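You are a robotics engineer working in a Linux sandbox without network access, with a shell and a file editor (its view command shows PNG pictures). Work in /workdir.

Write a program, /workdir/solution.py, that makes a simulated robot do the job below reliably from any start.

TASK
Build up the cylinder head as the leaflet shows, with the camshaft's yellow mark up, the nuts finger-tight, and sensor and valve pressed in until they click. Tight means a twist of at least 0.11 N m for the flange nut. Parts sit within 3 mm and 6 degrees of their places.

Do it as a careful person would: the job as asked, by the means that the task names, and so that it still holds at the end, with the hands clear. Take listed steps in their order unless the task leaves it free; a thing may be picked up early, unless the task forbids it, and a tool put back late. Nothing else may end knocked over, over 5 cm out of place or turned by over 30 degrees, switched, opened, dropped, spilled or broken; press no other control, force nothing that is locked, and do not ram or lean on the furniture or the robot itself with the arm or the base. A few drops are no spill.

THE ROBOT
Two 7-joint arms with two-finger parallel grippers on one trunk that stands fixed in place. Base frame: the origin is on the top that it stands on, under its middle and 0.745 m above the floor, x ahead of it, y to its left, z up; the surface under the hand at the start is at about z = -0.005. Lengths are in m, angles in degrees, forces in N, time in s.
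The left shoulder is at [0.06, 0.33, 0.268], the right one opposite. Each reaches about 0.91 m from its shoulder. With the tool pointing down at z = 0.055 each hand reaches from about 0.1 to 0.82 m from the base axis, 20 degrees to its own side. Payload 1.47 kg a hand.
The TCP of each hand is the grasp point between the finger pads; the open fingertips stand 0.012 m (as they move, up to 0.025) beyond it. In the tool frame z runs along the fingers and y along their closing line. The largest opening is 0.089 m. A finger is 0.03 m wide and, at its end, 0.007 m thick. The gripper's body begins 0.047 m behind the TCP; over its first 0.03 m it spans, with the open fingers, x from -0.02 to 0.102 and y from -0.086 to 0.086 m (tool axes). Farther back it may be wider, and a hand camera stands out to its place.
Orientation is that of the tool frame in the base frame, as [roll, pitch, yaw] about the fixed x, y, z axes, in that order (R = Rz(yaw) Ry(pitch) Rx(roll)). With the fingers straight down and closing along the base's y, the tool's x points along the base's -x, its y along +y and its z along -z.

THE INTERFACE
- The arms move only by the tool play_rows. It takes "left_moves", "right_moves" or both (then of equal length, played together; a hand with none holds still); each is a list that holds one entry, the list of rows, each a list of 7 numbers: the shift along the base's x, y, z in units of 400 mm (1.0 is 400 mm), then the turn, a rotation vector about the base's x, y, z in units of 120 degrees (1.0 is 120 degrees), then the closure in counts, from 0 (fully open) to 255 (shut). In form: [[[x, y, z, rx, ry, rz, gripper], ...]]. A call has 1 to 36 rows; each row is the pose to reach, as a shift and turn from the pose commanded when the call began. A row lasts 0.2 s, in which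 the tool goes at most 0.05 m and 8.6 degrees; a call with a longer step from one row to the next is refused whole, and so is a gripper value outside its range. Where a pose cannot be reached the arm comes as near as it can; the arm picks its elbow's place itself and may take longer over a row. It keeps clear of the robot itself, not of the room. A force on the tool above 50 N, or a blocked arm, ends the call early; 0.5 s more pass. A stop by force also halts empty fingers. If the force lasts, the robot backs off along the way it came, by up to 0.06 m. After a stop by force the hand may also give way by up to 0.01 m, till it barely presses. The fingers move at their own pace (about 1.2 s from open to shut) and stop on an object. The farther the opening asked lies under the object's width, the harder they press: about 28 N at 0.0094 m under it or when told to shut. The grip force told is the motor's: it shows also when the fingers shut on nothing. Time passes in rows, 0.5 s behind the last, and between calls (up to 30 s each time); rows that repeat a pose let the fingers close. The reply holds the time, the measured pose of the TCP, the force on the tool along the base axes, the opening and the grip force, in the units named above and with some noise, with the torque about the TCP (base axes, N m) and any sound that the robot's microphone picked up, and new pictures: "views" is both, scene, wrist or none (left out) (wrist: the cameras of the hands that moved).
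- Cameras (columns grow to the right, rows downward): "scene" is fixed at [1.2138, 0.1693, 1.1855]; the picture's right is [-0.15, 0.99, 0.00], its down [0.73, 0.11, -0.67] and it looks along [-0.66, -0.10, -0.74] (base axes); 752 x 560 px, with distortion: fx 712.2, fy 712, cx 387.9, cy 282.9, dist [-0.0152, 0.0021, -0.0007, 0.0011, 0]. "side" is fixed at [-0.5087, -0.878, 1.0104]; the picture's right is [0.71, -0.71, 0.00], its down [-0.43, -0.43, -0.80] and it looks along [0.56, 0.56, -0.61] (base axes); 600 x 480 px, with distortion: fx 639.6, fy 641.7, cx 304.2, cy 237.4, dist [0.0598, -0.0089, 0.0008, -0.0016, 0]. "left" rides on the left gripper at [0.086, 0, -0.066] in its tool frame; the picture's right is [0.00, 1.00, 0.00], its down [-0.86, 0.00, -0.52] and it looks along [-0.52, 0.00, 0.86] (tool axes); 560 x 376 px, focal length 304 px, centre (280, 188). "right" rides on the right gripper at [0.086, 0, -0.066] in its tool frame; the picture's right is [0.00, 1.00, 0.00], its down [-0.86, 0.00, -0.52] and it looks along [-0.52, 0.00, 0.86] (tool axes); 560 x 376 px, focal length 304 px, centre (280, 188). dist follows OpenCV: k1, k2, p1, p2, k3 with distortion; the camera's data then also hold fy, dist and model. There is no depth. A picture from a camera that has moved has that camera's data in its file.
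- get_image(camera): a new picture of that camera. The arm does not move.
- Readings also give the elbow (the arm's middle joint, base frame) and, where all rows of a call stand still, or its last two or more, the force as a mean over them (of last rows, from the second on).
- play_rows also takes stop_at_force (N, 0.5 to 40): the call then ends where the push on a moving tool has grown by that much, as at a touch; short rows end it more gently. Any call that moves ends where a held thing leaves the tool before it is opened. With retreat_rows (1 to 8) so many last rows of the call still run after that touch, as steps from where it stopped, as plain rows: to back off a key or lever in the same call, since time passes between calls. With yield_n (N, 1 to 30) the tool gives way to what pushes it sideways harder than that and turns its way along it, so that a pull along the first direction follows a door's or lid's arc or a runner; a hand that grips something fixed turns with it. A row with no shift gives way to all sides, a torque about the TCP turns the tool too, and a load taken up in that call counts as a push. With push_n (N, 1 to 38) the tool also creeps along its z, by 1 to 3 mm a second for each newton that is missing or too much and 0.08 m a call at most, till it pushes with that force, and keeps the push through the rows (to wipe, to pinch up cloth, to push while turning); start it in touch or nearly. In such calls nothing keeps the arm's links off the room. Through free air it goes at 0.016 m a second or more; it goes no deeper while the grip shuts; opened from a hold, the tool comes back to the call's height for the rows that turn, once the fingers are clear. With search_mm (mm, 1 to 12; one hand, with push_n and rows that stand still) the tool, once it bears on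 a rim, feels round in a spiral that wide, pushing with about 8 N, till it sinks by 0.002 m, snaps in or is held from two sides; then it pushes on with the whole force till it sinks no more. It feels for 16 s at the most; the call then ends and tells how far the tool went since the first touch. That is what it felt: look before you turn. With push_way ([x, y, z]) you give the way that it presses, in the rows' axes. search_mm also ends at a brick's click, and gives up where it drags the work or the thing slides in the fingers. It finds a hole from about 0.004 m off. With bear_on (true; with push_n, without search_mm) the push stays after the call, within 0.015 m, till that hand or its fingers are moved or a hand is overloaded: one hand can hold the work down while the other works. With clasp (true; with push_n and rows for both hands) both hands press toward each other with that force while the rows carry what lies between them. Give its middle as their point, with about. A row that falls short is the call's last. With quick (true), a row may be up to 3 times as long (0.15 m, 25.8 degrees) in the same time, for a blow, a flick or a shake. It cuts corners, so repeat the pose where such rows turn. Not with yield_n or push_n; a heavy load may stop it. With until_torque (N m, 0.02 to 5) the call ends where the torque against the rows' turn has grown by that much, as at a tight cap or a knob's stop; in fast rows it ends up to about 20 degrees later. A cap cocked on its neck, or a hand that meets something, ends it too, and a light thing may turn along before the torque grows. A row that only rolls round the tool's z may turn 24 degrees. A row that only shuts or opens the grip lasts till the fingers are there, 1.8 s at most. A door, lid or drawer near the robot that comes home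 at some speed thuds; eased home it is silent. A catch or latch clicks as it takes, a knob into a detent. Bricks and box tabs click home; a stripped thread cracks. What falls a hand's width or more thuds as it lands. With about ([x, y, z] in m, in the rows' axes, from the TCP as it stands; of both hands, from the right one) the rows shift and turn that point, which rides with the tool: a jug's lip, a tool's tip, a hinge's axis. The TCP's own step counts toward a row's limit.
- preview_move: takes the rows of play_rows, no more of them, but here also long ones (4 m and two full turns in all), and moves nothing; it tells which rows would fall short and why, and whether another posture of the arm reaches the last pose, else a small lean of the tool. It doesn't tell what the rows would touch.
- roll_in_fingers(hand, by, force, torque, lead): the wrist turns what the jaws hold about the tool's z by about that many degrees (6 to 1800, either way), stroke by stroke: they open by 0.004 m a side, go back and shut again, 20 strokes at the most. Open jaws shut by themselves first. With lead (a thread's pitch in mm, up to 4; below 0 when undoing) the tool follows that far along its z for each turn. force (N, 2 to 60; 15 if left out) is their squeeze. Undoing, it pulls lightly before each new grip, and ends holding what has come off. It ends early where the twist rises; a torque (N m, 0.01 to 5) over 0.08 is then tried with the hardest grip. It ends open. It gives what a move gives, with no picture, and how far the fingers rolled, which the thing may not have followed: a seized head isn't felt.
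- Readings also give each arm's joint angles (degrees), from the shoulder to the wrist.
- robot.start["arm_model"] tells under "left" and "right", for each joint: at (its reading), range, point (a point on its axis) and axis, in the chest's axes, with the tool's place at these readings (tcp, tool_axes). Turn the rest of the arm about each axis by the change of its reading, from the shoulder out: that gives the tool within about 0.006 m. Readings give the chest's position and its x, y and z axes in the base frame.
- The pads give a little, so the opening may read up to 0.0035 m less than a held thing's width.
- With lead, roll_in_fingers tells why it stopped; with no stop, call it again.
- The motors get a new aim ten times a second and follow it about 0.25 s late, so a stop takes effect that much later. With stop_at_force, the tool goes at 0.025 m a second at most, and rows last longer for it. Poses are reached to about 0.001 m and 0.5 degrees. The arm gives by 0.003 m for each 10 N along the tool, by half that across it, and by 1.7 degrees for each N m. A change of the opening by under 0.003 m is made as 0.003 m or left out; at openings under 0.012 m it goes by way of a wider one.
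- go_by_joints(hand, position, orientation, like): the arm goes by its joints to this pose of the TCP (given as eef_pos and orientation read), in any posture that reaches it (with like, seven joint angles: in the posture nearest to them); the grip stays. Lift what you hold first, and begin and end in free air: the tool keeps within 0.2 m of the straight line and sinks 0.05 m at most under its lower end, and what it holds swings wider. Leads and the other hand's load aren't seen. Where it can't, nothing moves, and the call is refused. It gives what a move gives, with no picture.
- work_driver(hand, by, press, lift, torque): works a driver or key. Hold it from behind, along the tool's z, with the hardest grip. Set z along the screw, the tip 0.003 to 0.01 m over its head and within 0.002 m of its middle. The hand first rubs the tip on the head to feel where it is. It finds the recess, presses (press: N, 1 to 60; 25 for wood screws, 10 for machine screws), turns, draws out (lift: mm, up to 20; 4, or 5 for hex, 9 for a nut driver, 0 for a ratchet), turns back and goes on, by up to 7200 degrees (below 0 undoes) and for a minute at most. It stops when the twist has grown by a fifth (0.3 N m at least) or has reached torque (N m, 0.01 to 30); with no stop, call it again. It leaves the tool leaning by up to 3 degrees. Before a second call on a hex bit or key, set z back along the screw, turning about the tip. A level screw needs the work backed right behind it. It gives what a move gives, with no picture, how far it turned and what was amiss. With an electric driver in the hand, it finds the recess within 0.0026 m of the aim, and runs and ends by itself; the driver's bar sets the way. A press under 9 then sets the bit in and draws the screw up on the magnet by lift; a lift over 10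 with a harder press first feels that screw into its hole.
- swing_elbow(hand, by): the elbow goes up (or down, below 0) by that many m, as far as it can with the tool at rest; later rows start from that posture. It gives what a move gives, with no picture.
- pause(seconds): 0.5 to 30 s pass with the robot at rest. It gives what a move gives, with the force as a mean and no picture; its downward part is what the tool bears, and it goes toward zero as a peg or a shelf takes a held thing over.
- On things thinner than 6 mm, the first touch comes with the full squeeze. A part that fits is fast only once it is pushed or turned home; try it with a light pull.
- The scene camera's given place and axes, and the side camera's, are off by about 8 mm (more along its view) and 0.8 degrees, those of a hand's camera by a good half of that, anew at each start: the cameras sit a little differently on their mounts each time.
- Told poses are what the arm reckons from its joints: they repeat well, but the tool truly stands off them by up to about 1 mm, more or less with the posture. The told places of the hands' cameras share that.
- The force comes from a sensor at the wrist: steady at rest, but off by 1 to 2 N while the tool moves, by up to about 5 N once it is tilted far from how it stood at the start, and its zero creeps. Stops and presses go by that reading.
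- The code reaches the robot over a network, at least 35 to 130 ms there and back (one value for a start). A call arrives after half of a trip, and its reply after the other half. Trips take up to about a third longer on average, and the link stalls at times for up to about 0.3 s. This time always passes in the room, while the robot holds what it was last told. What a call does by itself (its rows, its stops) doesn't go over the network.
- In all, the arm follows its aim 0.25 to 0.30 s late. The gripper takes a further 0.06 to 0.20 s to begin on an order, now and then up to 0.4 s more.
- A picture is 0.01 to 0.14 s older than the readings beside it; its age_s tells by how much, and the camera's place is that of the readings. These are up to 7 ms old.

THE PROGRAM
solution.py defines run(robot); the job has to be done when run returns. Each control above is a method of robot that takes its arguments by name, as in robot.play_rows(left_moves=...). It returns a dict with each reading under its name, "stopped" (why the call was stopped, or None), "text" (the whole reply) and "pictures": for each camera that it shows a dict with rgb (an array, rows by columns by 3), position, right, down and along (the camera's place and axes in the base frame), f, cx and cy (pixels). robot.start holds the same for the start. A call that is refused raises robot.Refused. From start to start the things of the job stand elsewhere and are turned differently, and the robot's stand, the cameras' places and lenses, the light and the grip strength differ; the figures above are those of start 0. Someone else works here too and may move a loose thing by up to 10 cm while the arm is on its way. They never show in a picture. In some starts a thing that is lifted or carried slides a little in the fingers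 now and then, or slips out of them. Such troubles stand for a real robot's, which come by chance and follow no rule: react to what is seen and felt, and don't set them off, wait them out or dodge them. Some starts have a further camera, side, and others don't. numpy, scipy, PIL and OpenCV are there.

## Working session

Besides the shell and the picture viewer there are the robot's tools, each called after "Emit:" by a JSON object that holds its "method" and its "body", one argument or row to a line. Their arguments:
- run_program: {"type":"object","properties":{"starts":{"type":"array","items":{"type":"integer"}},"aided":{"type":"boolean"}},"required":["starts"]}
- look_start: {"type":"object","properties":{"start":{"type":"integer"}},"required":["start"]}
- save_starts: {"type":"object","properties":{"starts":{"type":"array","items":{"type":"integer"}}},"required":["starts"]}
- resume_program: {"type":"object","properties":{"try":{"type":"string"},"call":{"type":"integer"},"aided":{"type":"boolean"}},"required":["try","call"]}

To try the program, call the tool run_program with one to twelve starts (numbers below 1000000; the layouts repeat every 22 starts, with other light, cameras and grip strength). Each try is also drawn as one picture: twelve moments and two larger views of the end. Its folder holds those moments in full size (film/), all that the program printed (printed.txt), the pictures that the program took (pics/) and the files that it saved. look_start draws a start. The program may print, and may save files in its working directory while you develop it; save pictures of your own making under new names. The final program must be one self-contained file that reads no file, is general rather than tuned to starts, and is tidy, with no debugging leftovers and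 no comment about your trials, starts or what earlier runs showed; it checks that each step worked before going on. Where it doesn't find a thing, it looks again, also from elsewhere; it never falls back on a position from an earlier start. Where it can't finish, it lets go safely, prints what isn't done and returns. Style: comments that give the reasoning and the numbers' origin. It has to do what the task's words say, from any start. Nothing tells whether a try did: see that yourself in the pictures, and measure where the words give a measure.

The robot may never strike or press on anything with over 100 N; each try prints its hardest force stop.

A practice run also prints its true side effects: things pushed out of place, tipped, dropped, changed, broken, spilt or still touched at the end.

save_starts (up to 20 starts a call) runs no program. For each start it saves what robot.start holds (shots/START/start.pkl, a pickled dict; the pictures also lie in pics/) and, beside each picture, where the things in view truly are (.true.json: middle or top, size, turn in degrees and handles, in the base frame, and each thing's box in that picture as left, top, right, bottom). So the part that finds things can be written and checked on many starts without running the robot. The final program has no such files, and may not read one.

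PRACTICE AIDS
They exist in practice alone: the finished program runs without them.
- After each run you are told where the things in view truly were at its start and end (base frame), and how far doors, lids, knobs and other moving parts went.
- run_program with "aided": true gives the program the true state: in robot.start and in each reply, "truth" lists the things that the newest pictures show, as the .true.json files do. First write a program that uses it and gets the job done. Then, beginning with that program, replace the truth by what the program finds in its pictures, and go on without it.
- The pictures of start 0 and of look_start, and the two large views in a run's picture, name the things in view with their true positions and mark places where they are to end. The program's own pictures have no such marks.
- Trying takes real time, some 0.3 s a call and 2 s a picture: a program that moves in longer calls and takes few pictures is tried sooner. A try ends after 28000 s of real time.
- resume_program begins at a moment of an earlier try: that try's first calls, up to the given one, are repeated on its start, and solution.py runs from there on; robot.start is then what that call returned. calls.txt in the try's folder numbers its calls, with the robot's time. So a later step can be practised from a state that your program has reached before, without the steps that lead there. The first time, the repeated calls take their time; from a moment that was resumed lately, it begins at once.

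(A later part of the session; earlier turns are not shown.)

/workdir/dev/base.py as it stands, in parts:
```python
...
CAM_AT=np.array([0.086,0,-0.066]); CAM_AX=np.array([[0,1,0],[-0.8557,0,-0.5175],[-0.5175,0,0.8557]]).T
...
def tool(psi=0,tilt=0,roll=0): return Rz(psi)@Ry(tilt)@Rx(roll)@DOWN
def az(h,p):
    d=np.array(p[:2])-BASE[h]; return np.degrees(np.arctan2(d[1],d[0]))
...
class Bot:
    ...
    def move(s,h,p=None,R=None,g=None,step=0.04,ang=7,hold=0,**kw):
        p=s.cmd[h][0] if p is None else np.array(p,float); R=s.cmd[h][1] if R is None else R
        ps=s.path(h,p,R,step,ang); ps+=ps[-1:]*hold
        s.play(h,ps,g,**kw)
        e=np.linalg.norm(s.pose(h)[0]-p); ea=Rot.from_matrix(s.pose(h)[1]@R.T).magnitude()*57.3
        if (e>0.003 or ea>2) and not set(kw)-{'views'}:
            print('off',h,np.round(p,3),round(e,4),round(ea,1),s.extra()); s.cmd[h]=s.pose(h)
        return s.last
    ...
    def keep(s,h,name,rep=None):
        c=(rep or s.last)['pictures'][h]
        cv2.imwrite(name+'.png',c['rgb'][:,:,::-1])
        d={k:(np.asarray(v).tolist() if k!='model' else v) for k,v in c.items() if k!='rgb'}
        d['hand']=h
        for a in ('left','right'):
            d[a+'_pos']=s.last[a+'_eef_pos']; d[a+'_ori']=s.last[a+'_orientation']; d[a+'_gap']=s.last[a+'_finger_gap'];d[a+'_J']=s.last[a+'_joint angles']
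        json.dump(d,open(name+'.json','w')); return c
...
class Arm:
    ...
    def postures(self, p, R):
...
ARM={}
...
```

View /workdir/v/a.png

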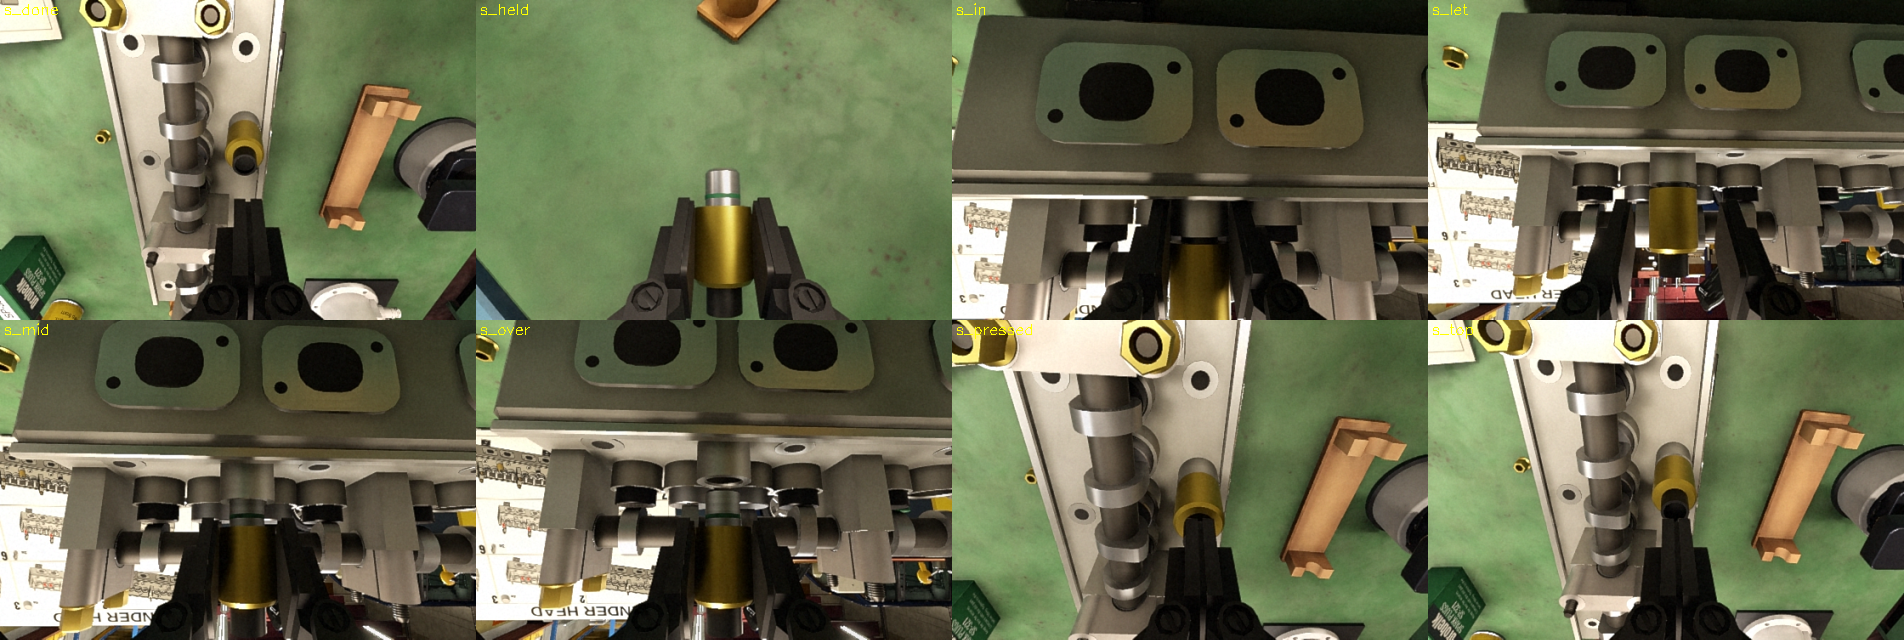

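```bash
cd /workdir && grep pressed runs/018_start0/printed.txt | cut -c200-600
cat > dev/x14.py <<'E'
def go2(b,h,p,R):
    if h not in ARM: ARM[h]=Arm(b.r.start,h)
    q=ARM[h].postures(np.array(p,float),R)
    a=az(h,p)*(1 if h=='right' else -1)
    cost=abs(q[:,0]-a)+abs(q[:,2])+0.3*abs(q[:,4])+3*np.maximum(0,20-abs(q[:,5]))+3*np.maximum(0,q[:,3]-165)+3*np.maximum(0,abs(q[:,6])-150)
    like=q[cost.argmin()]
    b.last=b.r.go_by_joints(hand=h,position=[float(x) for x in p],orientation=[float(x) for x in Rot.from_matrix(R).as_euler('xyz',degrees=True)],like=[float(x) for x in like])
    b.cmd[h]=(np.array(p,float),R)
    d=np.abs(like-b.last[h+'_joint angles']).max()
    if d>12: print('posture',h,np.round(p,2),like.round(),b.last[h+'_joint angles'])
def run(robot):
    b=Bot(robot)
    for h,s in (('left',1),('right',-1)):
        b.move(h,[*b.cmd[h][0][:2],.40],g=255)
        go2(b,h,[.16,.61*s,.42],tool(180+70*s))
    n=0
    for h,s in (('left',1),('right',-1)):
        for x,y,dpsi,tilt in ((.08,.64,0,31),(.34,.56,0,31),(.58,.56,0,31),(.62,.33,0,31),(.38,.33,0,31),(.58,.10,0,31),(.40,.12,90,10),(.30,.10,-110,0),(.24,.08,0,31),(.12,.06,0,20)):
            c=np.array([x,y*s,.46])
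            R=tool(az(h,c)+180+dpsi*s,tilt)
            try: go2(b,h,c-R@CAM_AT,R)
            except Exception as e: print(h,x,y,repr(e)[:200]); continue
            b.move(h,views='wrist'); b.keep(h,f'v{n:02d}'); n+=1
        try: go2(b,h,[.36,.33*s,.42],tool(180)); go2(b,h,[.16,.61*s,.42],tool(180+70*s))
        except Exception as e: print(h,'park',repr(e)[:200])
E
cat dev/base.py dev/x14.py > solution.py
```

```text
 hardest at 50 N', 'stopped in row 20 (left hand): the force on the tool passed its limit at 50 N (the readings are from after the stop); the commanded pose is now the measured one']
```

Emit:
{"method": "run_program", "body": {
  "starts": [0,1,2,3,4,5,6,7,8,9,10],
  "aided": true
}}

```text
start 0: the program ran to its end; ended at 88 s after 48 calls; force stops 0; side effects: none; picture: runs/019_start0/film.png
truly, at the start (base frame, m): exhaust tappet middle [0.234, 0.34, 0.008], turned -69.0 degrees; inlet tappet middle [0.353, 0.438, 0.008], turned -10.0 degrees; inlet tappet middle [0.509, 0.204, 0.008], turned 87.0 degrees; exhaust tappet middle [0.29, 0.315, 0.008], turned 175.0 degrees; exhaust tappet middle [0.259, 0.554, 0.008], turned -17.0 degrees; inlet tappet middle [0.538, 0.354, 0.008], turned 62.0 degrees; inlet tappet middle [0.244, 0.266, 0.008], turned 120.0 degrees; exhaust tappet middle [0.243, 0.401, 0.008], turned -116.0 degrees; camshaft middle [0.108, 0.014, 0.034], turned -96.0 degrees; bearing cap middle [0.505, -0.094, 0.008], turned 160.0 degrees; bearing cap middle [0.176, -0.196, 0.008], turned 164.0 degrees; bearing cap middle [0.241, -0.265, 0.008], turned -153.0 degrees; flange nut middle [0.439, -0.03, 0.001], turned -34.0 degrees; flange nut middle [0.352, -0.484, 0.001], turned -48.0 degrees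; flange nut middle [0.17, -0.403, 0.001], turned 45.0 degrees; flange nut middle [0.299, -0.314, 0.001], turned -20.0 degrees
truly, at the end (base frame, m): exhaust tappet middle [0.234, 0.34, 0.008], turned -69.0 degrees; inlet tappet middle [0.353, 0.438, 0.008], turned -10.0 degrees; inlet tappet middle [0.509, 0.204, 0.008], turned 87.0 degrees; exhaust tappet middle [0.29, 0.315, 0.008], turned 175.0 degrees; exhaust tappet middle [0.259, 0.554, 0.008], turned -17.0 degrees; inlet tappet middle [0.538, 0.354, 0.008], turned 62.0 degrees; inlet tappet middle [0.244, 0.266, 0.008], turned 120.0 degrees; exhaust tappet middle [0.243, 0.401, 0.008], turned -116.0 degrees; camshaft middle [0.108, 0.014, 0.034], turned -96.0 degrees; bearing cap middle [0.505, -0.094, 0.008], turned 160.0 degrees; bearing cap middle [0.176, -0.196, 0.008], turned 164.0 degrees; bearing cap middle [0.241, -0.265, 0.008], turned -153.0 degrees; flange nut middle [0.439, -0.03, 0.001], turned -34.0 degrees; flange nut middle [0.352, -0.484, 0.001], turned -48.0 degrees; flange nut middle [0.17, -0.403, 0.001], turned 45.0 degrees; flange nut middle [0.299, -0.314, 0.001], turned -20.0 degrees

start 1: the program ran to its end; ended at 85 s after 48 calls; force stops 0; side effects: none; picture: runs/019_start1/film.png
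truly, at the start (base frame, m): exhaust tappet middle [0.526, -0.007, 0.005], turned -27.0 degrees; inlet tappet middle [0.388, 0.398, 0.005], turned -88.0 degrees; inlet tappet middle [0.637, 0.174, 0.005], turned 163.0 degrees; exhaust tappet middle [0.401, 0.553, 0.005], turned -21.0 degrees; exhaust tappet middle [0.585, 0.325, 0.005], turned 105.0 degrees; inlet tappet middle [0.356, 0.615, 0.005], turned 144.0 degrees; inlet tappet middle [0.271, 0.369, 0.005], turned -42.0 degrees; exhaust tappet middle [0.393, 0.501, 0.005], turned 104.0 degrees; camshaft middle [0.14, 0.092, 0.012], turned -94.0 degrees; bearing cap middle [0.24, -0.167, 0.005], turned -109.0 degrees; bearing cap middle [0.156, -0.225, 0.005], turned -153.0 degrees; bearing cap middle [0.379, -0.223, 0.005], turned -160.0 degrees; flange nut middle [0.263, -0.382, -0.002], turned -67.0 degrees; flange nut middle [0.398, -0.32, -0.002], turned 157.0 degrees; flange nut middle [0.023, -0.231, -0.002], turned 62.0 degrees; flange nut middle [0.26, 0.104, -0.002], turned -41.0 degrees
truly, at the end (base frame, m): exhaust tappet middle [0.526, -0.007, 0.005], turned -27.0 degrees; inlet tappet middle [0.388, 0.398, 0.005], turned -88.0 degrees; inlet tappet middle [0.637, 0.174, 0.005], turned 163.0 degrees; exhaust tappet middle [0.401, 0.553, 0.005], turned -21.0 degrees; exhaust tappet middle [0.585, 0.325, 0.005], turned 105.0 degrees; inlet tappet middle [0.356, 0.615, 0.005], turned 144.0 degrees; inlet tappet middle [0.271, 0.369, 0.005], turned -42.0 degrees; exhaust tappet middle [0.393, 0.501, 0.005], turned 104.0 degrees; camshaft middle [0.14, 0.092, 0.012], turned -94.0 degrees; bearing cap middle [0.24, -0.167, 0.005], turned -109.0 degrees; bearing cap middle [0.156, -0.225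, 0.005], turned -153.0 degrees; bearing cap middle [0.379, -0.223, 0.005], turned -160.0 degrees; flange nut middle [0.263, -0.382, -0.002], turned -67.0 degrees; flange nut middle [0.398, -0.32, -0.002], turned 157.0 degrees; flange nut middle [0.023, -0.231, -0.002], turned 62.0 degrees; flange nut middle [0.26, 0.104, -0.002], turned -41.0 degrees

start 2: the program ran to its end; ended at 86 s after 48 calls; force stops 0; side effects: none; picture: runs/019_start2/film.png
truly, at the start (base frame, m): exhaust tappet middle [0.287, 0.274, 0.005], turned -43.0 degrees; inlet tappet middle [0.543, 0.318, 0.005], turned 33.0 degrees; inlet tappet middle [0.417, 0.49, 0.005], turned -31.0 degrees; exhaust tappet middle [0.316, 0.093, 0.005], turned 89.0 degrees; exhaust tappet middle [0.34, 0.585, 0.005], turned 145.0 degrees; inlet tappet middle [0.311, 0.344, 0.005], turned -153.0 degrees; inlet tappet middle [0.102, 0.505, 0.005], turned -49.0 degrees; exhaust tappet middle [0.542, 0.48, 0.005], turned 169.0 degrees; camshaft middle [0.136, -0.015, 0.013], turned 79.0 degrees; bearing cap middle [0.396, -0.235, 0.005], turned 101.0 degrees; bearing cap middle [0.366, -0.122, 0.005], turned -63.0 degrees; bearing cap middle [0.424, -0.341, 0.005], turned -107.0 degrees; flange nut middle [0.261, -0.275, -0.002], turned -96.0 degrees; flange nut middle [0.229, -0.028, -0.002], turned 108.0 degrees; flange nut middle [0.563, -0.02, -0.002], turned 127.0 degrees; flange nut middle [0.179, -0.047, -0.002], turned -70.0 degrees
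truly, at the end (base frame, m): exhaust tappet middle [0.287, 0.274, 0.005], turned -43.0 degrees; inlet tappet middle [0.543, 0.318, 0.005], turned 33.0 degrees; inlet tappet middle [0.417, 0.49, 0.005], turned -31.0 degrees; exhaust tappet middle [0.316, 0.093, 0.005], turned 89.0 degrees; exhaust tappet middle [0.34, 0.585, 0.005], turned 145.0 degrees; inlet tappet middle [0.311, 0.344, 0.005], turned -153.0 degrees; inlet tappet middle [0.102, 0.505, 0.005], turned -49.0 degrees; exhaust tappet middle [0.542, 0.48, 0.005], turned 169.0 degrees; camshaft middle [0.136, -0.015, 0.013], turned 79.0 degrees; bearing cap middle [0.396, -0.235, 0.005], turned 101.0 degrees; bearing cap middle [0.366, -0.122, 0.005], turned -63.0 degrees; bearing cap middle [0.424, -0.341, 0.005], turned -107.0 degrees; flange nut middle [0.261, -0.275, -0.002], turned -96.0 degrees; flange nut middle [0.229, -0.028, -0.002], turned 108.0 degrees; flange nut middle [0.563, -0.02, -0.002], turned 127.0 degrees; flange nut middle [0.179, -0.047, -0.002], turned -70.0 degrees

start 3: the program ran to its end; ended at 85 s after 48 calls; force stops 0; side effects: none; picture: runs/019_start3/film.png
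truly, at the start (base frame, m): exhaust tappet middle [0.332, 0.46, 0.008], turned 111.0 degrees; inlet tappet middle [0.434, 0.089, 0.008], turned 177.0 degrees; inlet tappet middle [0.55, 0.368, 0.008], turned -46.0 degrees; exhaust tappet middle [0.147, 0.163, 0.008], turned 32.0 degrees; exhaust tappet middle [0.567, 0.236, 0.008], turned -116.0 degrees; inlet tappet middle [0.509, 0.16, 0.008], turned 80.0 degrees; inlet tappet middle [0.073, 0.246, 0.008], turned 109.0 degrees; exhaust tappet middle [0.354, 0.389, 0.008], turned -59.0 degrees; camshaft middle [0.242, 0.055, 0.034], turned -94.0 degrees; bearing cap middle [0.362, -0.311, 0.008], turned 71.0 degrees; bearing cap middle [0.334, -0.462, 0.008], turned -12.0 degrees; bearing cap middle [0.155, -0.259, 0.008], turned 62.0 degrees; flange nut middle [0.085, -0.155, 0.001], turned 10.0 degrees; flange nut middle [0.237, -0.424, 0.001], turned -54.0 degrees; flange nut middle [0.231, -0.231, 0.001], turned 177.0 degrees; flange nut middle [0.302, -0.253, 0.001], turned -108.0 degrees
truly, at the end (base frame, m): exhaust tappet middle [0.332, 0.46, 0.008], turned 111.0 degrees; inlet tappet middle [0.434, 0.089, 0.008], turned 177.0 degrees; inlet tappet middle [0.55, 0.368, 0.008], turned -46.0 degrees; exhaust tappet middle [0.147, 0.163, 0.008], turned 32.0 degrees; exhaust tappet middle [0.567, 0.236, 0.008], turned -116.0 degrees; inlet tappet middle [0.509, 0.16, 0.008], turned 80.0 degrees; inlet tappet middle [0.073, 0.246, 0.008], turned 109.0 degrees; exhaust tappet middle [0.354, 0.389, 0.008], turned -59.0 degrees; camshaft middle [0.242, 0.055, 0.034], turned -94.0 degrees; bearing cap middle [0.362, -0.311, 0.008], turned 71.0 degrees; bearing cap middle [0.334, -0.462, 0.008], turned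 -12.0 degrees; bearing cap middle [0.155, -0.259, 0.008], turned 62.0 degrees; flange nut middle [0.085, -0.155, 0.001], turned 10.0 degrees; flange nut middle [0.237, -0.424, 0.001], turned -54.0 degrees; flange nut middle [0.231, -0.231, 0.001], turned 177.0 degrees; flange nut middle [0.302, -0.253, 0.001], turned -108.0 degrees

start 4: the program ran to its end; ended at 87 s after 48 calls; force stops 0; side effects: none; picture: runs/019_start4/film.png
truly, at the start (base frame, m): exhaust tappet middle [0.443, 0.486, 0.01], turned -101.0 degrees; inlet tappet middle [0.281, 0.142, 0.01], turned 2.0 degrees; inlet tappet middle [0.184, 0.388, 0.01], turned -166.0 degrees; exhaust tappet middle [0.342, 0.438, 0.01], turned -62.0 degrees; exhaust tappet middle [0.26, 0.47, 0.01], turned -146.0 degrees; inlet tappet middle [0.551, 0.205, 0.01], turned -151.0 degrees; inlet tappet middle [0.51, 0.304, 0.01], turned -61.0 degrees; exhaust tappet middle [0.387, 0.387, 0.01], turned 160.0 degrees; camshaft middle [0.205, 0.082, 0.037], turned -90.0 degrees; bearing cap middle [0.512, 0.055, 0.01], turned 11.0 degrees; bearing cap middle [0.353, -0.18, 0.01], turned -16.0 degrees; bearing cap middle [0.231, -0.355, 0.01], turned -74.0 degrees; flange nut middle [0.338, -0.367, 0.003], turned 109.0 degrees; flange nut middle [0.156, -0.161, 0.003], turned -81.0 degrees; flange nut middle [0.433, -0.214, 0.003], turned 35.0 degrees; flange nut middle [0.498, -0.213, 0.003], turned 160.0 degrees
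truly, at the end (base frame, m): exhaust tappet middle [0.443, 0.486, 0.01], turned -101.0 degrees; inlet tappet middle [0.281, 0.142, 0.01], turned 2.0 degrees; inlet tappet middle [0.184, 0.388, 0.01], turned -166.0 degrees; exhaust tappet middle [0.342, 0.438, 0.01], turned -62.0 degrees; exhaust tappet middle [0.26, 0.47, 0.01], turned -146.0 degrees; inlet tappet middle [0.551, 0.205, 0.01], turned -151.0 degrees; inlet tappet middle [0.51, 0.304, 0.01], turned -61.0 degrees; exhaust tappet middle [0.387, 0.387, 0.01], turned 160.0 degrees; camshaft middle [0.205, 0.082, 0.037], turned -90.0 degrees; bearing cap middle [0.512, 0.055, 0.01], turned 11.0 degrees; bearing cap middle [0.353, -0.18, 0.01], turned -16.0 degrees; bearing cap middle [0.231, -0.355, 0.01], turned -74.0 degrees; flange nut middle [0.338, -0.367, 0.003], turned 109.0 degrees; flange nut middle [0.156, -0.161, 0.003], turned -81.0 degrees; flange nut middle [0.433, -0.214, 0.003], turned 35.0 degrees; flange nut middle [0.498, -0.213, 0.003], turned 160.0 degrees

start 5: the program ran to its end; ended at 88 s after 48 calls; force stops 0; side effects: none; picture: runs/019_start5/film.png
truly, at the start (base frame, m): exhaust tappet middle [0.515, 0.429, 0.007], turned -71.0 degrees; inlet tappet middle [0.402, 0.6, 0.007], turned 8.0 degrees; inlet tappet middle [0.538, 0.064, 0.007], turned 19.0 degrees; exhaust tappet middle [0.275, 0.33, 0.007], turned 112.0 degrees; exhaust tappet middle [0.218, 0.378, 0.007], turned -161.0 degrees; inlet tappet middle [0.307, 0.471, 0.007], turned -100.0 degrees; inlet tappet middle [0.313, 0.275, 0.007], turned -111.0 degrees; exhaust tappet middle [0.394, 0.539, 0.007], turned -175.0 degrees; camshaft middle [0.145, -0.028, 0.019], turned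 -82.0 degrees; bearing cap middle [0.213, -0.42, 0.008], turned 77.0 degrees; bearing cap middle [0.318, -0.398, 0.008], turned 25.0 degrees; bearing cap middle [0.409, -0.424, 0.008], turned -89.0 degrees; flange nut middle [0.482, -0.021, 0.0], turned -170.0 degrees; flange nut middle [0.333, -0.186, 0.0], turned -10.0 degrees; flange nut middle [0.421, -0.175, 0.0], turned -104.0 degrees; flange nut middle [0.23, -0.22, 0.0], turned 24.0 degrees
truly, at the end (base frame, m): exhaust tappet middle [0.515, 0.429, 0.007], turned -71.0 degrees; inlet tappet middle [0.402, 0.6, 0.007], turned 8.0 degrees; inlet tappet middle [0.538, 0.064, 0.007], turned 19.0 degrees; exhaust tappet middle [0.275, 0.33, 0.007], turned 112.0 degrees; exhaust tappet middle [0.218, 0.378, 0.007], turned -161.0 degrees; inlet tappet middle [0.307, 0.471, 0.007], turned -100.0 degrees; inlet tappet middle [0.313, 0.275, 0.007], turned -111.0 degrees; exhaust tappet middle [0.394, 0.539, 0.007], turned -175.0 degrees; camshaft middle [0.145, -0.028, 0.019], turned -82.0 degrees; bearing cap middle [0.213, -0.42, 0.008], turned 77.0 degrees; bearing cap middle [0.318, -0.398, 0.008], turned 25.0 degrees; bearing cap middle [0.409, -0.424, 0.008], turned -89.0 degrees; flange nut middle [0.482, -0.021, 0.0], turned -170.0 degrees; flange nut middle [0.333, -0.186, 0.0], turned -10.0 degrees; flange nut middle [0.421, -0.175, 0.0], turned -104.0 degrees; flange nut middle [0.23, -0.22, 0.0], turned 24.0 degrees

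start 6: the program ran to its end; ended at 85 s after 48 calls; force stops 0; side effects: none; picture: runs/019_start6/film.png
truly, at the start (base frame, m): exhaust tappet middle [0.157, -0.023, 0.013], turned 134.0 degrees; inlet tappet middle [0.229, 0.257, 0.013], turned -126.0 degrees; inlet tappet middle [0.543, 0.153, 0.013], turned -64.0 degrees; exhaust tappet middle [0.165, 0.12, 0.013], turned -149.0 degrees; exhaust tappet middle [0.252, 0.176, 0.013], turned 33.0 degrees; inlet tappet middle [0.303, 0.425, 0.013], turned -139.0 degrees; inlet tappet middle [0.465, 0.402, 0.013], turned 91.0 degrees; exhaust tappet middle [0.356, 0.183, 0.013], turned -139.0 degrees; camshaft middle [0.238, -0.05, 0.039], turned -88.0 degrees; bearing cap middle [0.552, -0.018, 0.013], turned -37.0 degrees; bearing cap middle [0.152, -0.423, 0.013], turned 55.0 degrees; bearing cap middle [0.392, -0.351, 0.013], turned -102.0 degrees; flange nut middle [0.179, -0.309, 0.006], turned 6.0 degrees; flange nut middle [0.353, -0.441, 0.006], turned -175.0 degrees; flange nut middle [0.152, -0.195, 0.006], turned 36.0 degrees; flange nut middle [0.268, -0.405, 0.006], turned 6.0 degrees
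truly, at the end (base frame, m): exhaust tappet middle [0.157, -0.023, 0.013], turned 134.0 degrees; inlet tappet middle [0.229, 0.257, 0.013], turned -126.0 degrees; inlet tappet middle [0.543, 0.153, 0.013], turned -64.0 degrees; exhaust tappet middle [0.165, 0.12, 0.013], turned -149.0 degrees; exhaust tappet middle [0.252, 0.176, 0.013], turned 33.0 degrees; inlet tappet middle [0.303, 0.425, 0.013], turned -139.0 degrees; inlet tappet middle [0.465, 0.402, 0.013], turned 91.0 degrees; exhaust tappet middle [0.356, 0.183, 0.013], turned -139.0 degrees; camshaft middle [0.238, -0.05, 0.039], turned -88.0 degrees; bearing cap middle [0.552, -0.018, 0.013], turned -37.0 degrees; bearing cap middle [0.152, -0.423, 0.013], turned 55.0 degrees; bearing cap middle [0.392, -0.351, 0.013], turned -102.0 degrees; flange nut middle [0.179, -0.309, 0.006], turned 6.0 degrees; flange nut middle [0.353, -0.441, 0.006], turned -175.0 degrees; flange nut middle [0.152, -0.195, 0.006], turned 36.0 degrees; flange nut middle [0.268, -0.405, 0.006], turned 6.0 degrees

start 7: the program ran to its end; ended at 86 s after 48 calls; force stops 0; side effects: none; picture: runs/019_start7/film.png
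truly, at the start (base frame, m): exhaust tappet middle [0.331, 0.164, 0.007], turned -78.0 degrees; inlet tappet middle [0.56, 0.316, 0.007], turned -39.0 degrees; inlet tappet middle [0.242, 0.366, 0.007], turned 150.0 degrees; exhaust tappet middle [0.498, 0.169, 0.007], turned -121.0 degrees; exhaust tappet middle [0.301, 0.414, 0.007], turned 25.0 degrees; inlet tappet middle [0.493, 0.035, 0.007], turned -15.0 degrees; inlet tappet middle [0.126, 0.216, 0.007], turned 61.0 degrees; exhaust tappet middle [0.548, 0.182, 0.007], turned 10.0 degrees; camshaft middle [0.232, -0.029, 0.034], turned -93.0 degrees; bearing cap middle [0.52, -0.036, 0.007], turned -69.0 degrees; bearing cap middle [0.45, -0.292, 0.007], turned -163.0 degrees; bearing cap middle [0.485, -0.554, 0.007], turned -3.0 degrees; flange nut middle [0.317, -0.293, 0.0], turned -20.0 degrees; flange nut middle [0.286, -0.341, 0.0], turned -161.0 degrees; flange nut middle [0.394, -0.481, 0.0], turned 143.0 degrees; flange nut middle [0.388, -0.297, 0.0], turned 119.0 degrees
truly, at the end (base frame, m): exhaust tappet middle [0.331, 0.164, 0.007], turned -78.0 degrees; inlet tappet middle [0.56, 0.316, 0.007], turned -39.0 degrees; inlet tappet middle [0.242, 0.366, 0.007], turned 150.0 degrees; exhaust tappet middle [0.498, 0.169, 0.007], turned -121.0 degrees; exhaust tappet middle [0.301, 0.414, 0.007], turned 25.0 degrees; inlet tappet middle [0.493, 0.035, 0.007], turned -15.0 degrees; inlet tappet middle [0.126, 0.216, 0.007], turned 61.0 degrees; exhaust tappet middle [0.548, 0.182, 0.007], turned 10.0 degrees; camshaft middle [0.232, -0.029, 0.034], turned -93.0 degrees; bearing cap middle [0.52, -0.036, 0.007], turned -69.0 degrees; bearing cap middle [0.45, -0.292, 0.007], turned -163.0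 degrees; bearing cap middle [0.485, -0.554, 0.007], turned -3.0 degrees; flange nut middle [0.317, -0.293, 0.0], turned -20.0 degrees; flange nut middle [0.286, -0.341, 0.0], turned -161.0 degrees; flange nut middle [0.394, -0.481, 0.0], turned 143.0 degrees; flange nut middle [0.388, -0.297, 0.0], turned 119.0 degrees

start 8: the program ran to its end; ended at 83 s after 48 calls; force stops 0; side effects: none; picture: runs/019_start8/film.png
truly, at the start (base frame, m): exhaust tappet middle [0.154, -0.051, 0.006], turned 91.0 degrees; inlet tappet middle [0.442, 0.533, 0.006], turned -52.0 degrees; inlet tappet middle [0.218, 0.542, 0.006], turned 90.0 degrees; exhaust tappet middle [0.299, 0.478, 0.006], turned 35.0 degrees; exhaust tappet middle [0.137, 0.241, 0.006], turned 81.0 degrees; inlet tappet middle [0.585, 0.126, 0.006], turned 110.0 degrees; inlet tappet middle [0.304, 0.306, 0.006], turned -118.0 degrees; exhaust tappet middle [0.171, 0.591, 0.006], turned -114.0 degrees; camshaft middle [0.221, 0.157, 0.032], turned -83.0 degrees; bearing cap middle [0.18, -0.253, 0.006], turned -9.0 degrees; bearing cap middle [0.141, -0.133, 0.006], turned -102.0 degrees; bearing cap middle [0.434, -0.361, 0.006], turned 120.0 degrees; flange nut middle [0.24, -0.108, -0.001], turned -82.0 degrees; flange nut middle [0.493, -0.124, -0.001], turned 144.0 degrees; flange nut middle [0.216, -0.179, -0.001], turned 69.0 degrees; flange nut middle [0.466, 0.03, -0.001], turned -156.0 degrees
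truly, at the end (base frame, m): exhaust tappet middle [0.154, -0.051, 0.006], turned 91.0 degrees; inlet tappet middle [0.442, 0.533, 0.006], turned -52.0 degrees; inlet tappet middle [0.218, 0.542, 0.006], turned 90.0 degrees; exhaust tappet middle [0.299, 0.478, 0.006], turned 35.0 degrees; exhaust tappet middle [0.137, 0.241, 0.006], turned 81.0 degrees; inlet tappet middle [0.585, 0.126, 0.006], turned 110.0 degrees; inlet tappet middle [0.304, 0.306, 0.006], turned -118.0 degrees; exhaust tappet middle [0.171, 0.591, 0.006], turned -114.0 degrees; camshaft middle [0.221, 0.157, 0.032], turned -83.0 degrees; bearing cap middle [0.18, -0.253, 0.006], turned -9.0 degrees; bearing cap middle [0.141, -0.133, 0.006], turned -102.0 degrees; bearing cap middle [0.434, -0.361, 0.006], turned 120.0 degrees; flange nut middle [0.24, -0.108, -0.001], turned -82.0 degrees; flange nut middle [0.493, -0.124, -0.001], turned 144.0 degrees; flange nut middle [0.216, -0.179, -0.001], turned 69.0 degrees; flange nut middle [0.466, 0.03, -0.001], turned -156.0 degrees

start 9: the program ran to its end; ended at 82 s after 48 calls; force stops 0; side effects: none; picture: runs/019_start9/film.png
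truly, at the start (base frame, m): exhaust tappet middle [0.155, 0.062, 0.013], turned -75.0 degrees; inlet tappet middle [0.293, 0.138, 0.013], turned 127.0 degrees; inlet tappet middle [0.297, 0.329, 0.013], turned -23.0 degrees; exhaust tappet middle [0.265, 0.581, 0.013], turned -68.0 degrees; exhaust tappet middle [0.082, 0.088, 0.013], turned 8.0 degrees; inlet tappet middle [0.313, 0.385, 0.013], turned -35.0 degrees; inlet tappet middle [0.471, 0.509, 0.013], turned -14.0 degrees; exhaust tappet middle [0.228, 0.477, 0.013], turned 0.0 degrees; camshaft middle [0.23, 0.096, 0.039], turned -92.0 degrees; bearing cap middle [0.298, -0.221, 0.013], turned -174.0 degrees; bearing cap middle [0.371, -0.149, 0.013], turned -163.0 degrees; bearing cap middle [0.413, -0.356, 0.013], turned 112.0 degrees; flange nut middle [0.491, -0.176, 0.006], turned 106.0 degrees; flange nut middle [0.138, -0.223, 0.006], turned 43.0 degrees; flange nut middle [0.333, -0.297, 0.006], turned 50.0 degrees; flange nut middle [0.412, -0.257, 0.006], turned -138.0 degrees
truly, at the end (base frame, m): exhaust tappet middle [0.155, 0.062, 0.013], turned -75.0 degrees; inlet tappet middle [0.293, 0.138, 0.013], turned 127.0 degrees; inlet tappet middle [0.297, 0.329, 0.013], turned -23.0 degrees; exhaust tappet middle [0.265, 0.581, 0.013], turned -68.0 degrees; exhaust tappet middle [0.082, 0.088, 0.013], turned 8.0 degrees; inlet tappet middle [0.313, 0.385, 0.013], turned -35.0 degrees; inlet tappet middle [0.471, 0.509, 0.013], turned -14.0 degrees; exhaust tappet middle [0.228, 0.477, 0.013], turned 0.0 degrees; camshaft middle [0.23, 0.096, 0.039], turned -92.0 degrees; bearing cap middle [0.298, -0.221, 0.013], turned -174.0 degrees; bearing cap middle [0.371, -0.149, 0.013], turned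 -163.0 degrees; bearing cap middle [0.413, -0.356, 0.013], turned 112.0 degrees; flange nut middle [0.491, -0.176, 0.006], turned 106.0 degrees; flange nut middle [0.138, -0.223, 0.006], turned 43.0 degrees; flange nut middle [0.333, -0.297, 0.006], turned 50.0 degrees; flange nut middle [0.412, -0.257, 0.006], turned -138.0 degrees

start 10: the program ran to its end; ended at 89 s after 48 calls; force stops 0; side effects: none; picture: runs/019_start10/film.png
truly, at the start (base frame, m): exhaust tappet middle [0.295, 0.627, 0.007], turned -23.0 degrees; inlet tappet middle [0.342, 0.419, 0.007], turned -39.0 degrees; inlet tappet middle [0.498, 0.227, 0.007], turned -167.0 degrees; exhaust tappet middle [0.606, 0.192, 0.007], turned -35.0 degrees; exhaust tappet middle [0.654, 0.469, 0.007], turned 23.0 degrees; inlet tappet middle [0.394, 0.629, 0.007], turned -144.0 degrees; inlet tappet middle [0.199, 0.534, 0.007], turned -77.0 degrees; exhaust tappet middle [0.542, 0.545, 0.007], turned -64.0 degrees; camshaft middle [0.211, 0.176, 0.014], turned -101.0 degrees; bearing cap middle [0.284, -0.292, 0.007], turned -111.0 degrees; bearing cap middle [0.541, 0.136, 0.007], turned -59.0 degrees; bearing cap middle [0.383, -0.082, 0.007], turned 170.0 degrees; flange nut middle [0.314, -0.161, 0.0], turned 149.0 degrees; flange nut middle [0.305, -0.05, 0.0], turned -174.0 degrees; flange nut middle [0.536, 0.031, 0.0], turned -3.0 degrees; flange nut middle [0.121, -0.024, 0.0], turned -173.0 degrees
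truly, at the end (base frame, m): exhaust tappet middle [0.295, 0.627, 0.007], turned -23.0 degrees; inlet tappet middle [0.342, 0.419, 0.007], turned -39.0 degrees; inlet tappet middle [0.498, 0.227, 0.007], turned -167.0 degrees; exhaust tappet middle [0.606, 0.192, 0.007], turned -35.0 degrees; exhaust tappet middle [0.654, 0.469, 0.007], turned 23.0 degrees; inlet tappet middle [0.394, 0.629, 0.007], turned -144.0 degrees; inlet tappet middle [0.199, 0.534, 0.007], turned -77.0 degrees; exhaust tappet middle [0.542, 0.545, 0.007], turned -64.0 degrees; camshaft middle [0.211, 0.176, 0.014], turned -101.0 degrees; bearing cap middle [0.284, -0.292, 0.007], turned -111.0 degrees; bearing cap middle [0.541, 0.136, 0.007], turned -59.0 degrees; bearing cap middle [0.383, -0.082, 0.007], turned 170.0 degrees; flange nut middle [0.314, -0.161, 0.0], turned 149.0 degrees; flange nut middle [0.305, -0.05, 0.0], turned -174.0 degrees; flange nut middle [0.536, 0.031, 0.0], turned -3.0 degrees; flange nut middle [0.121, -0.024, 0.0], turned -173.0 degrees
```

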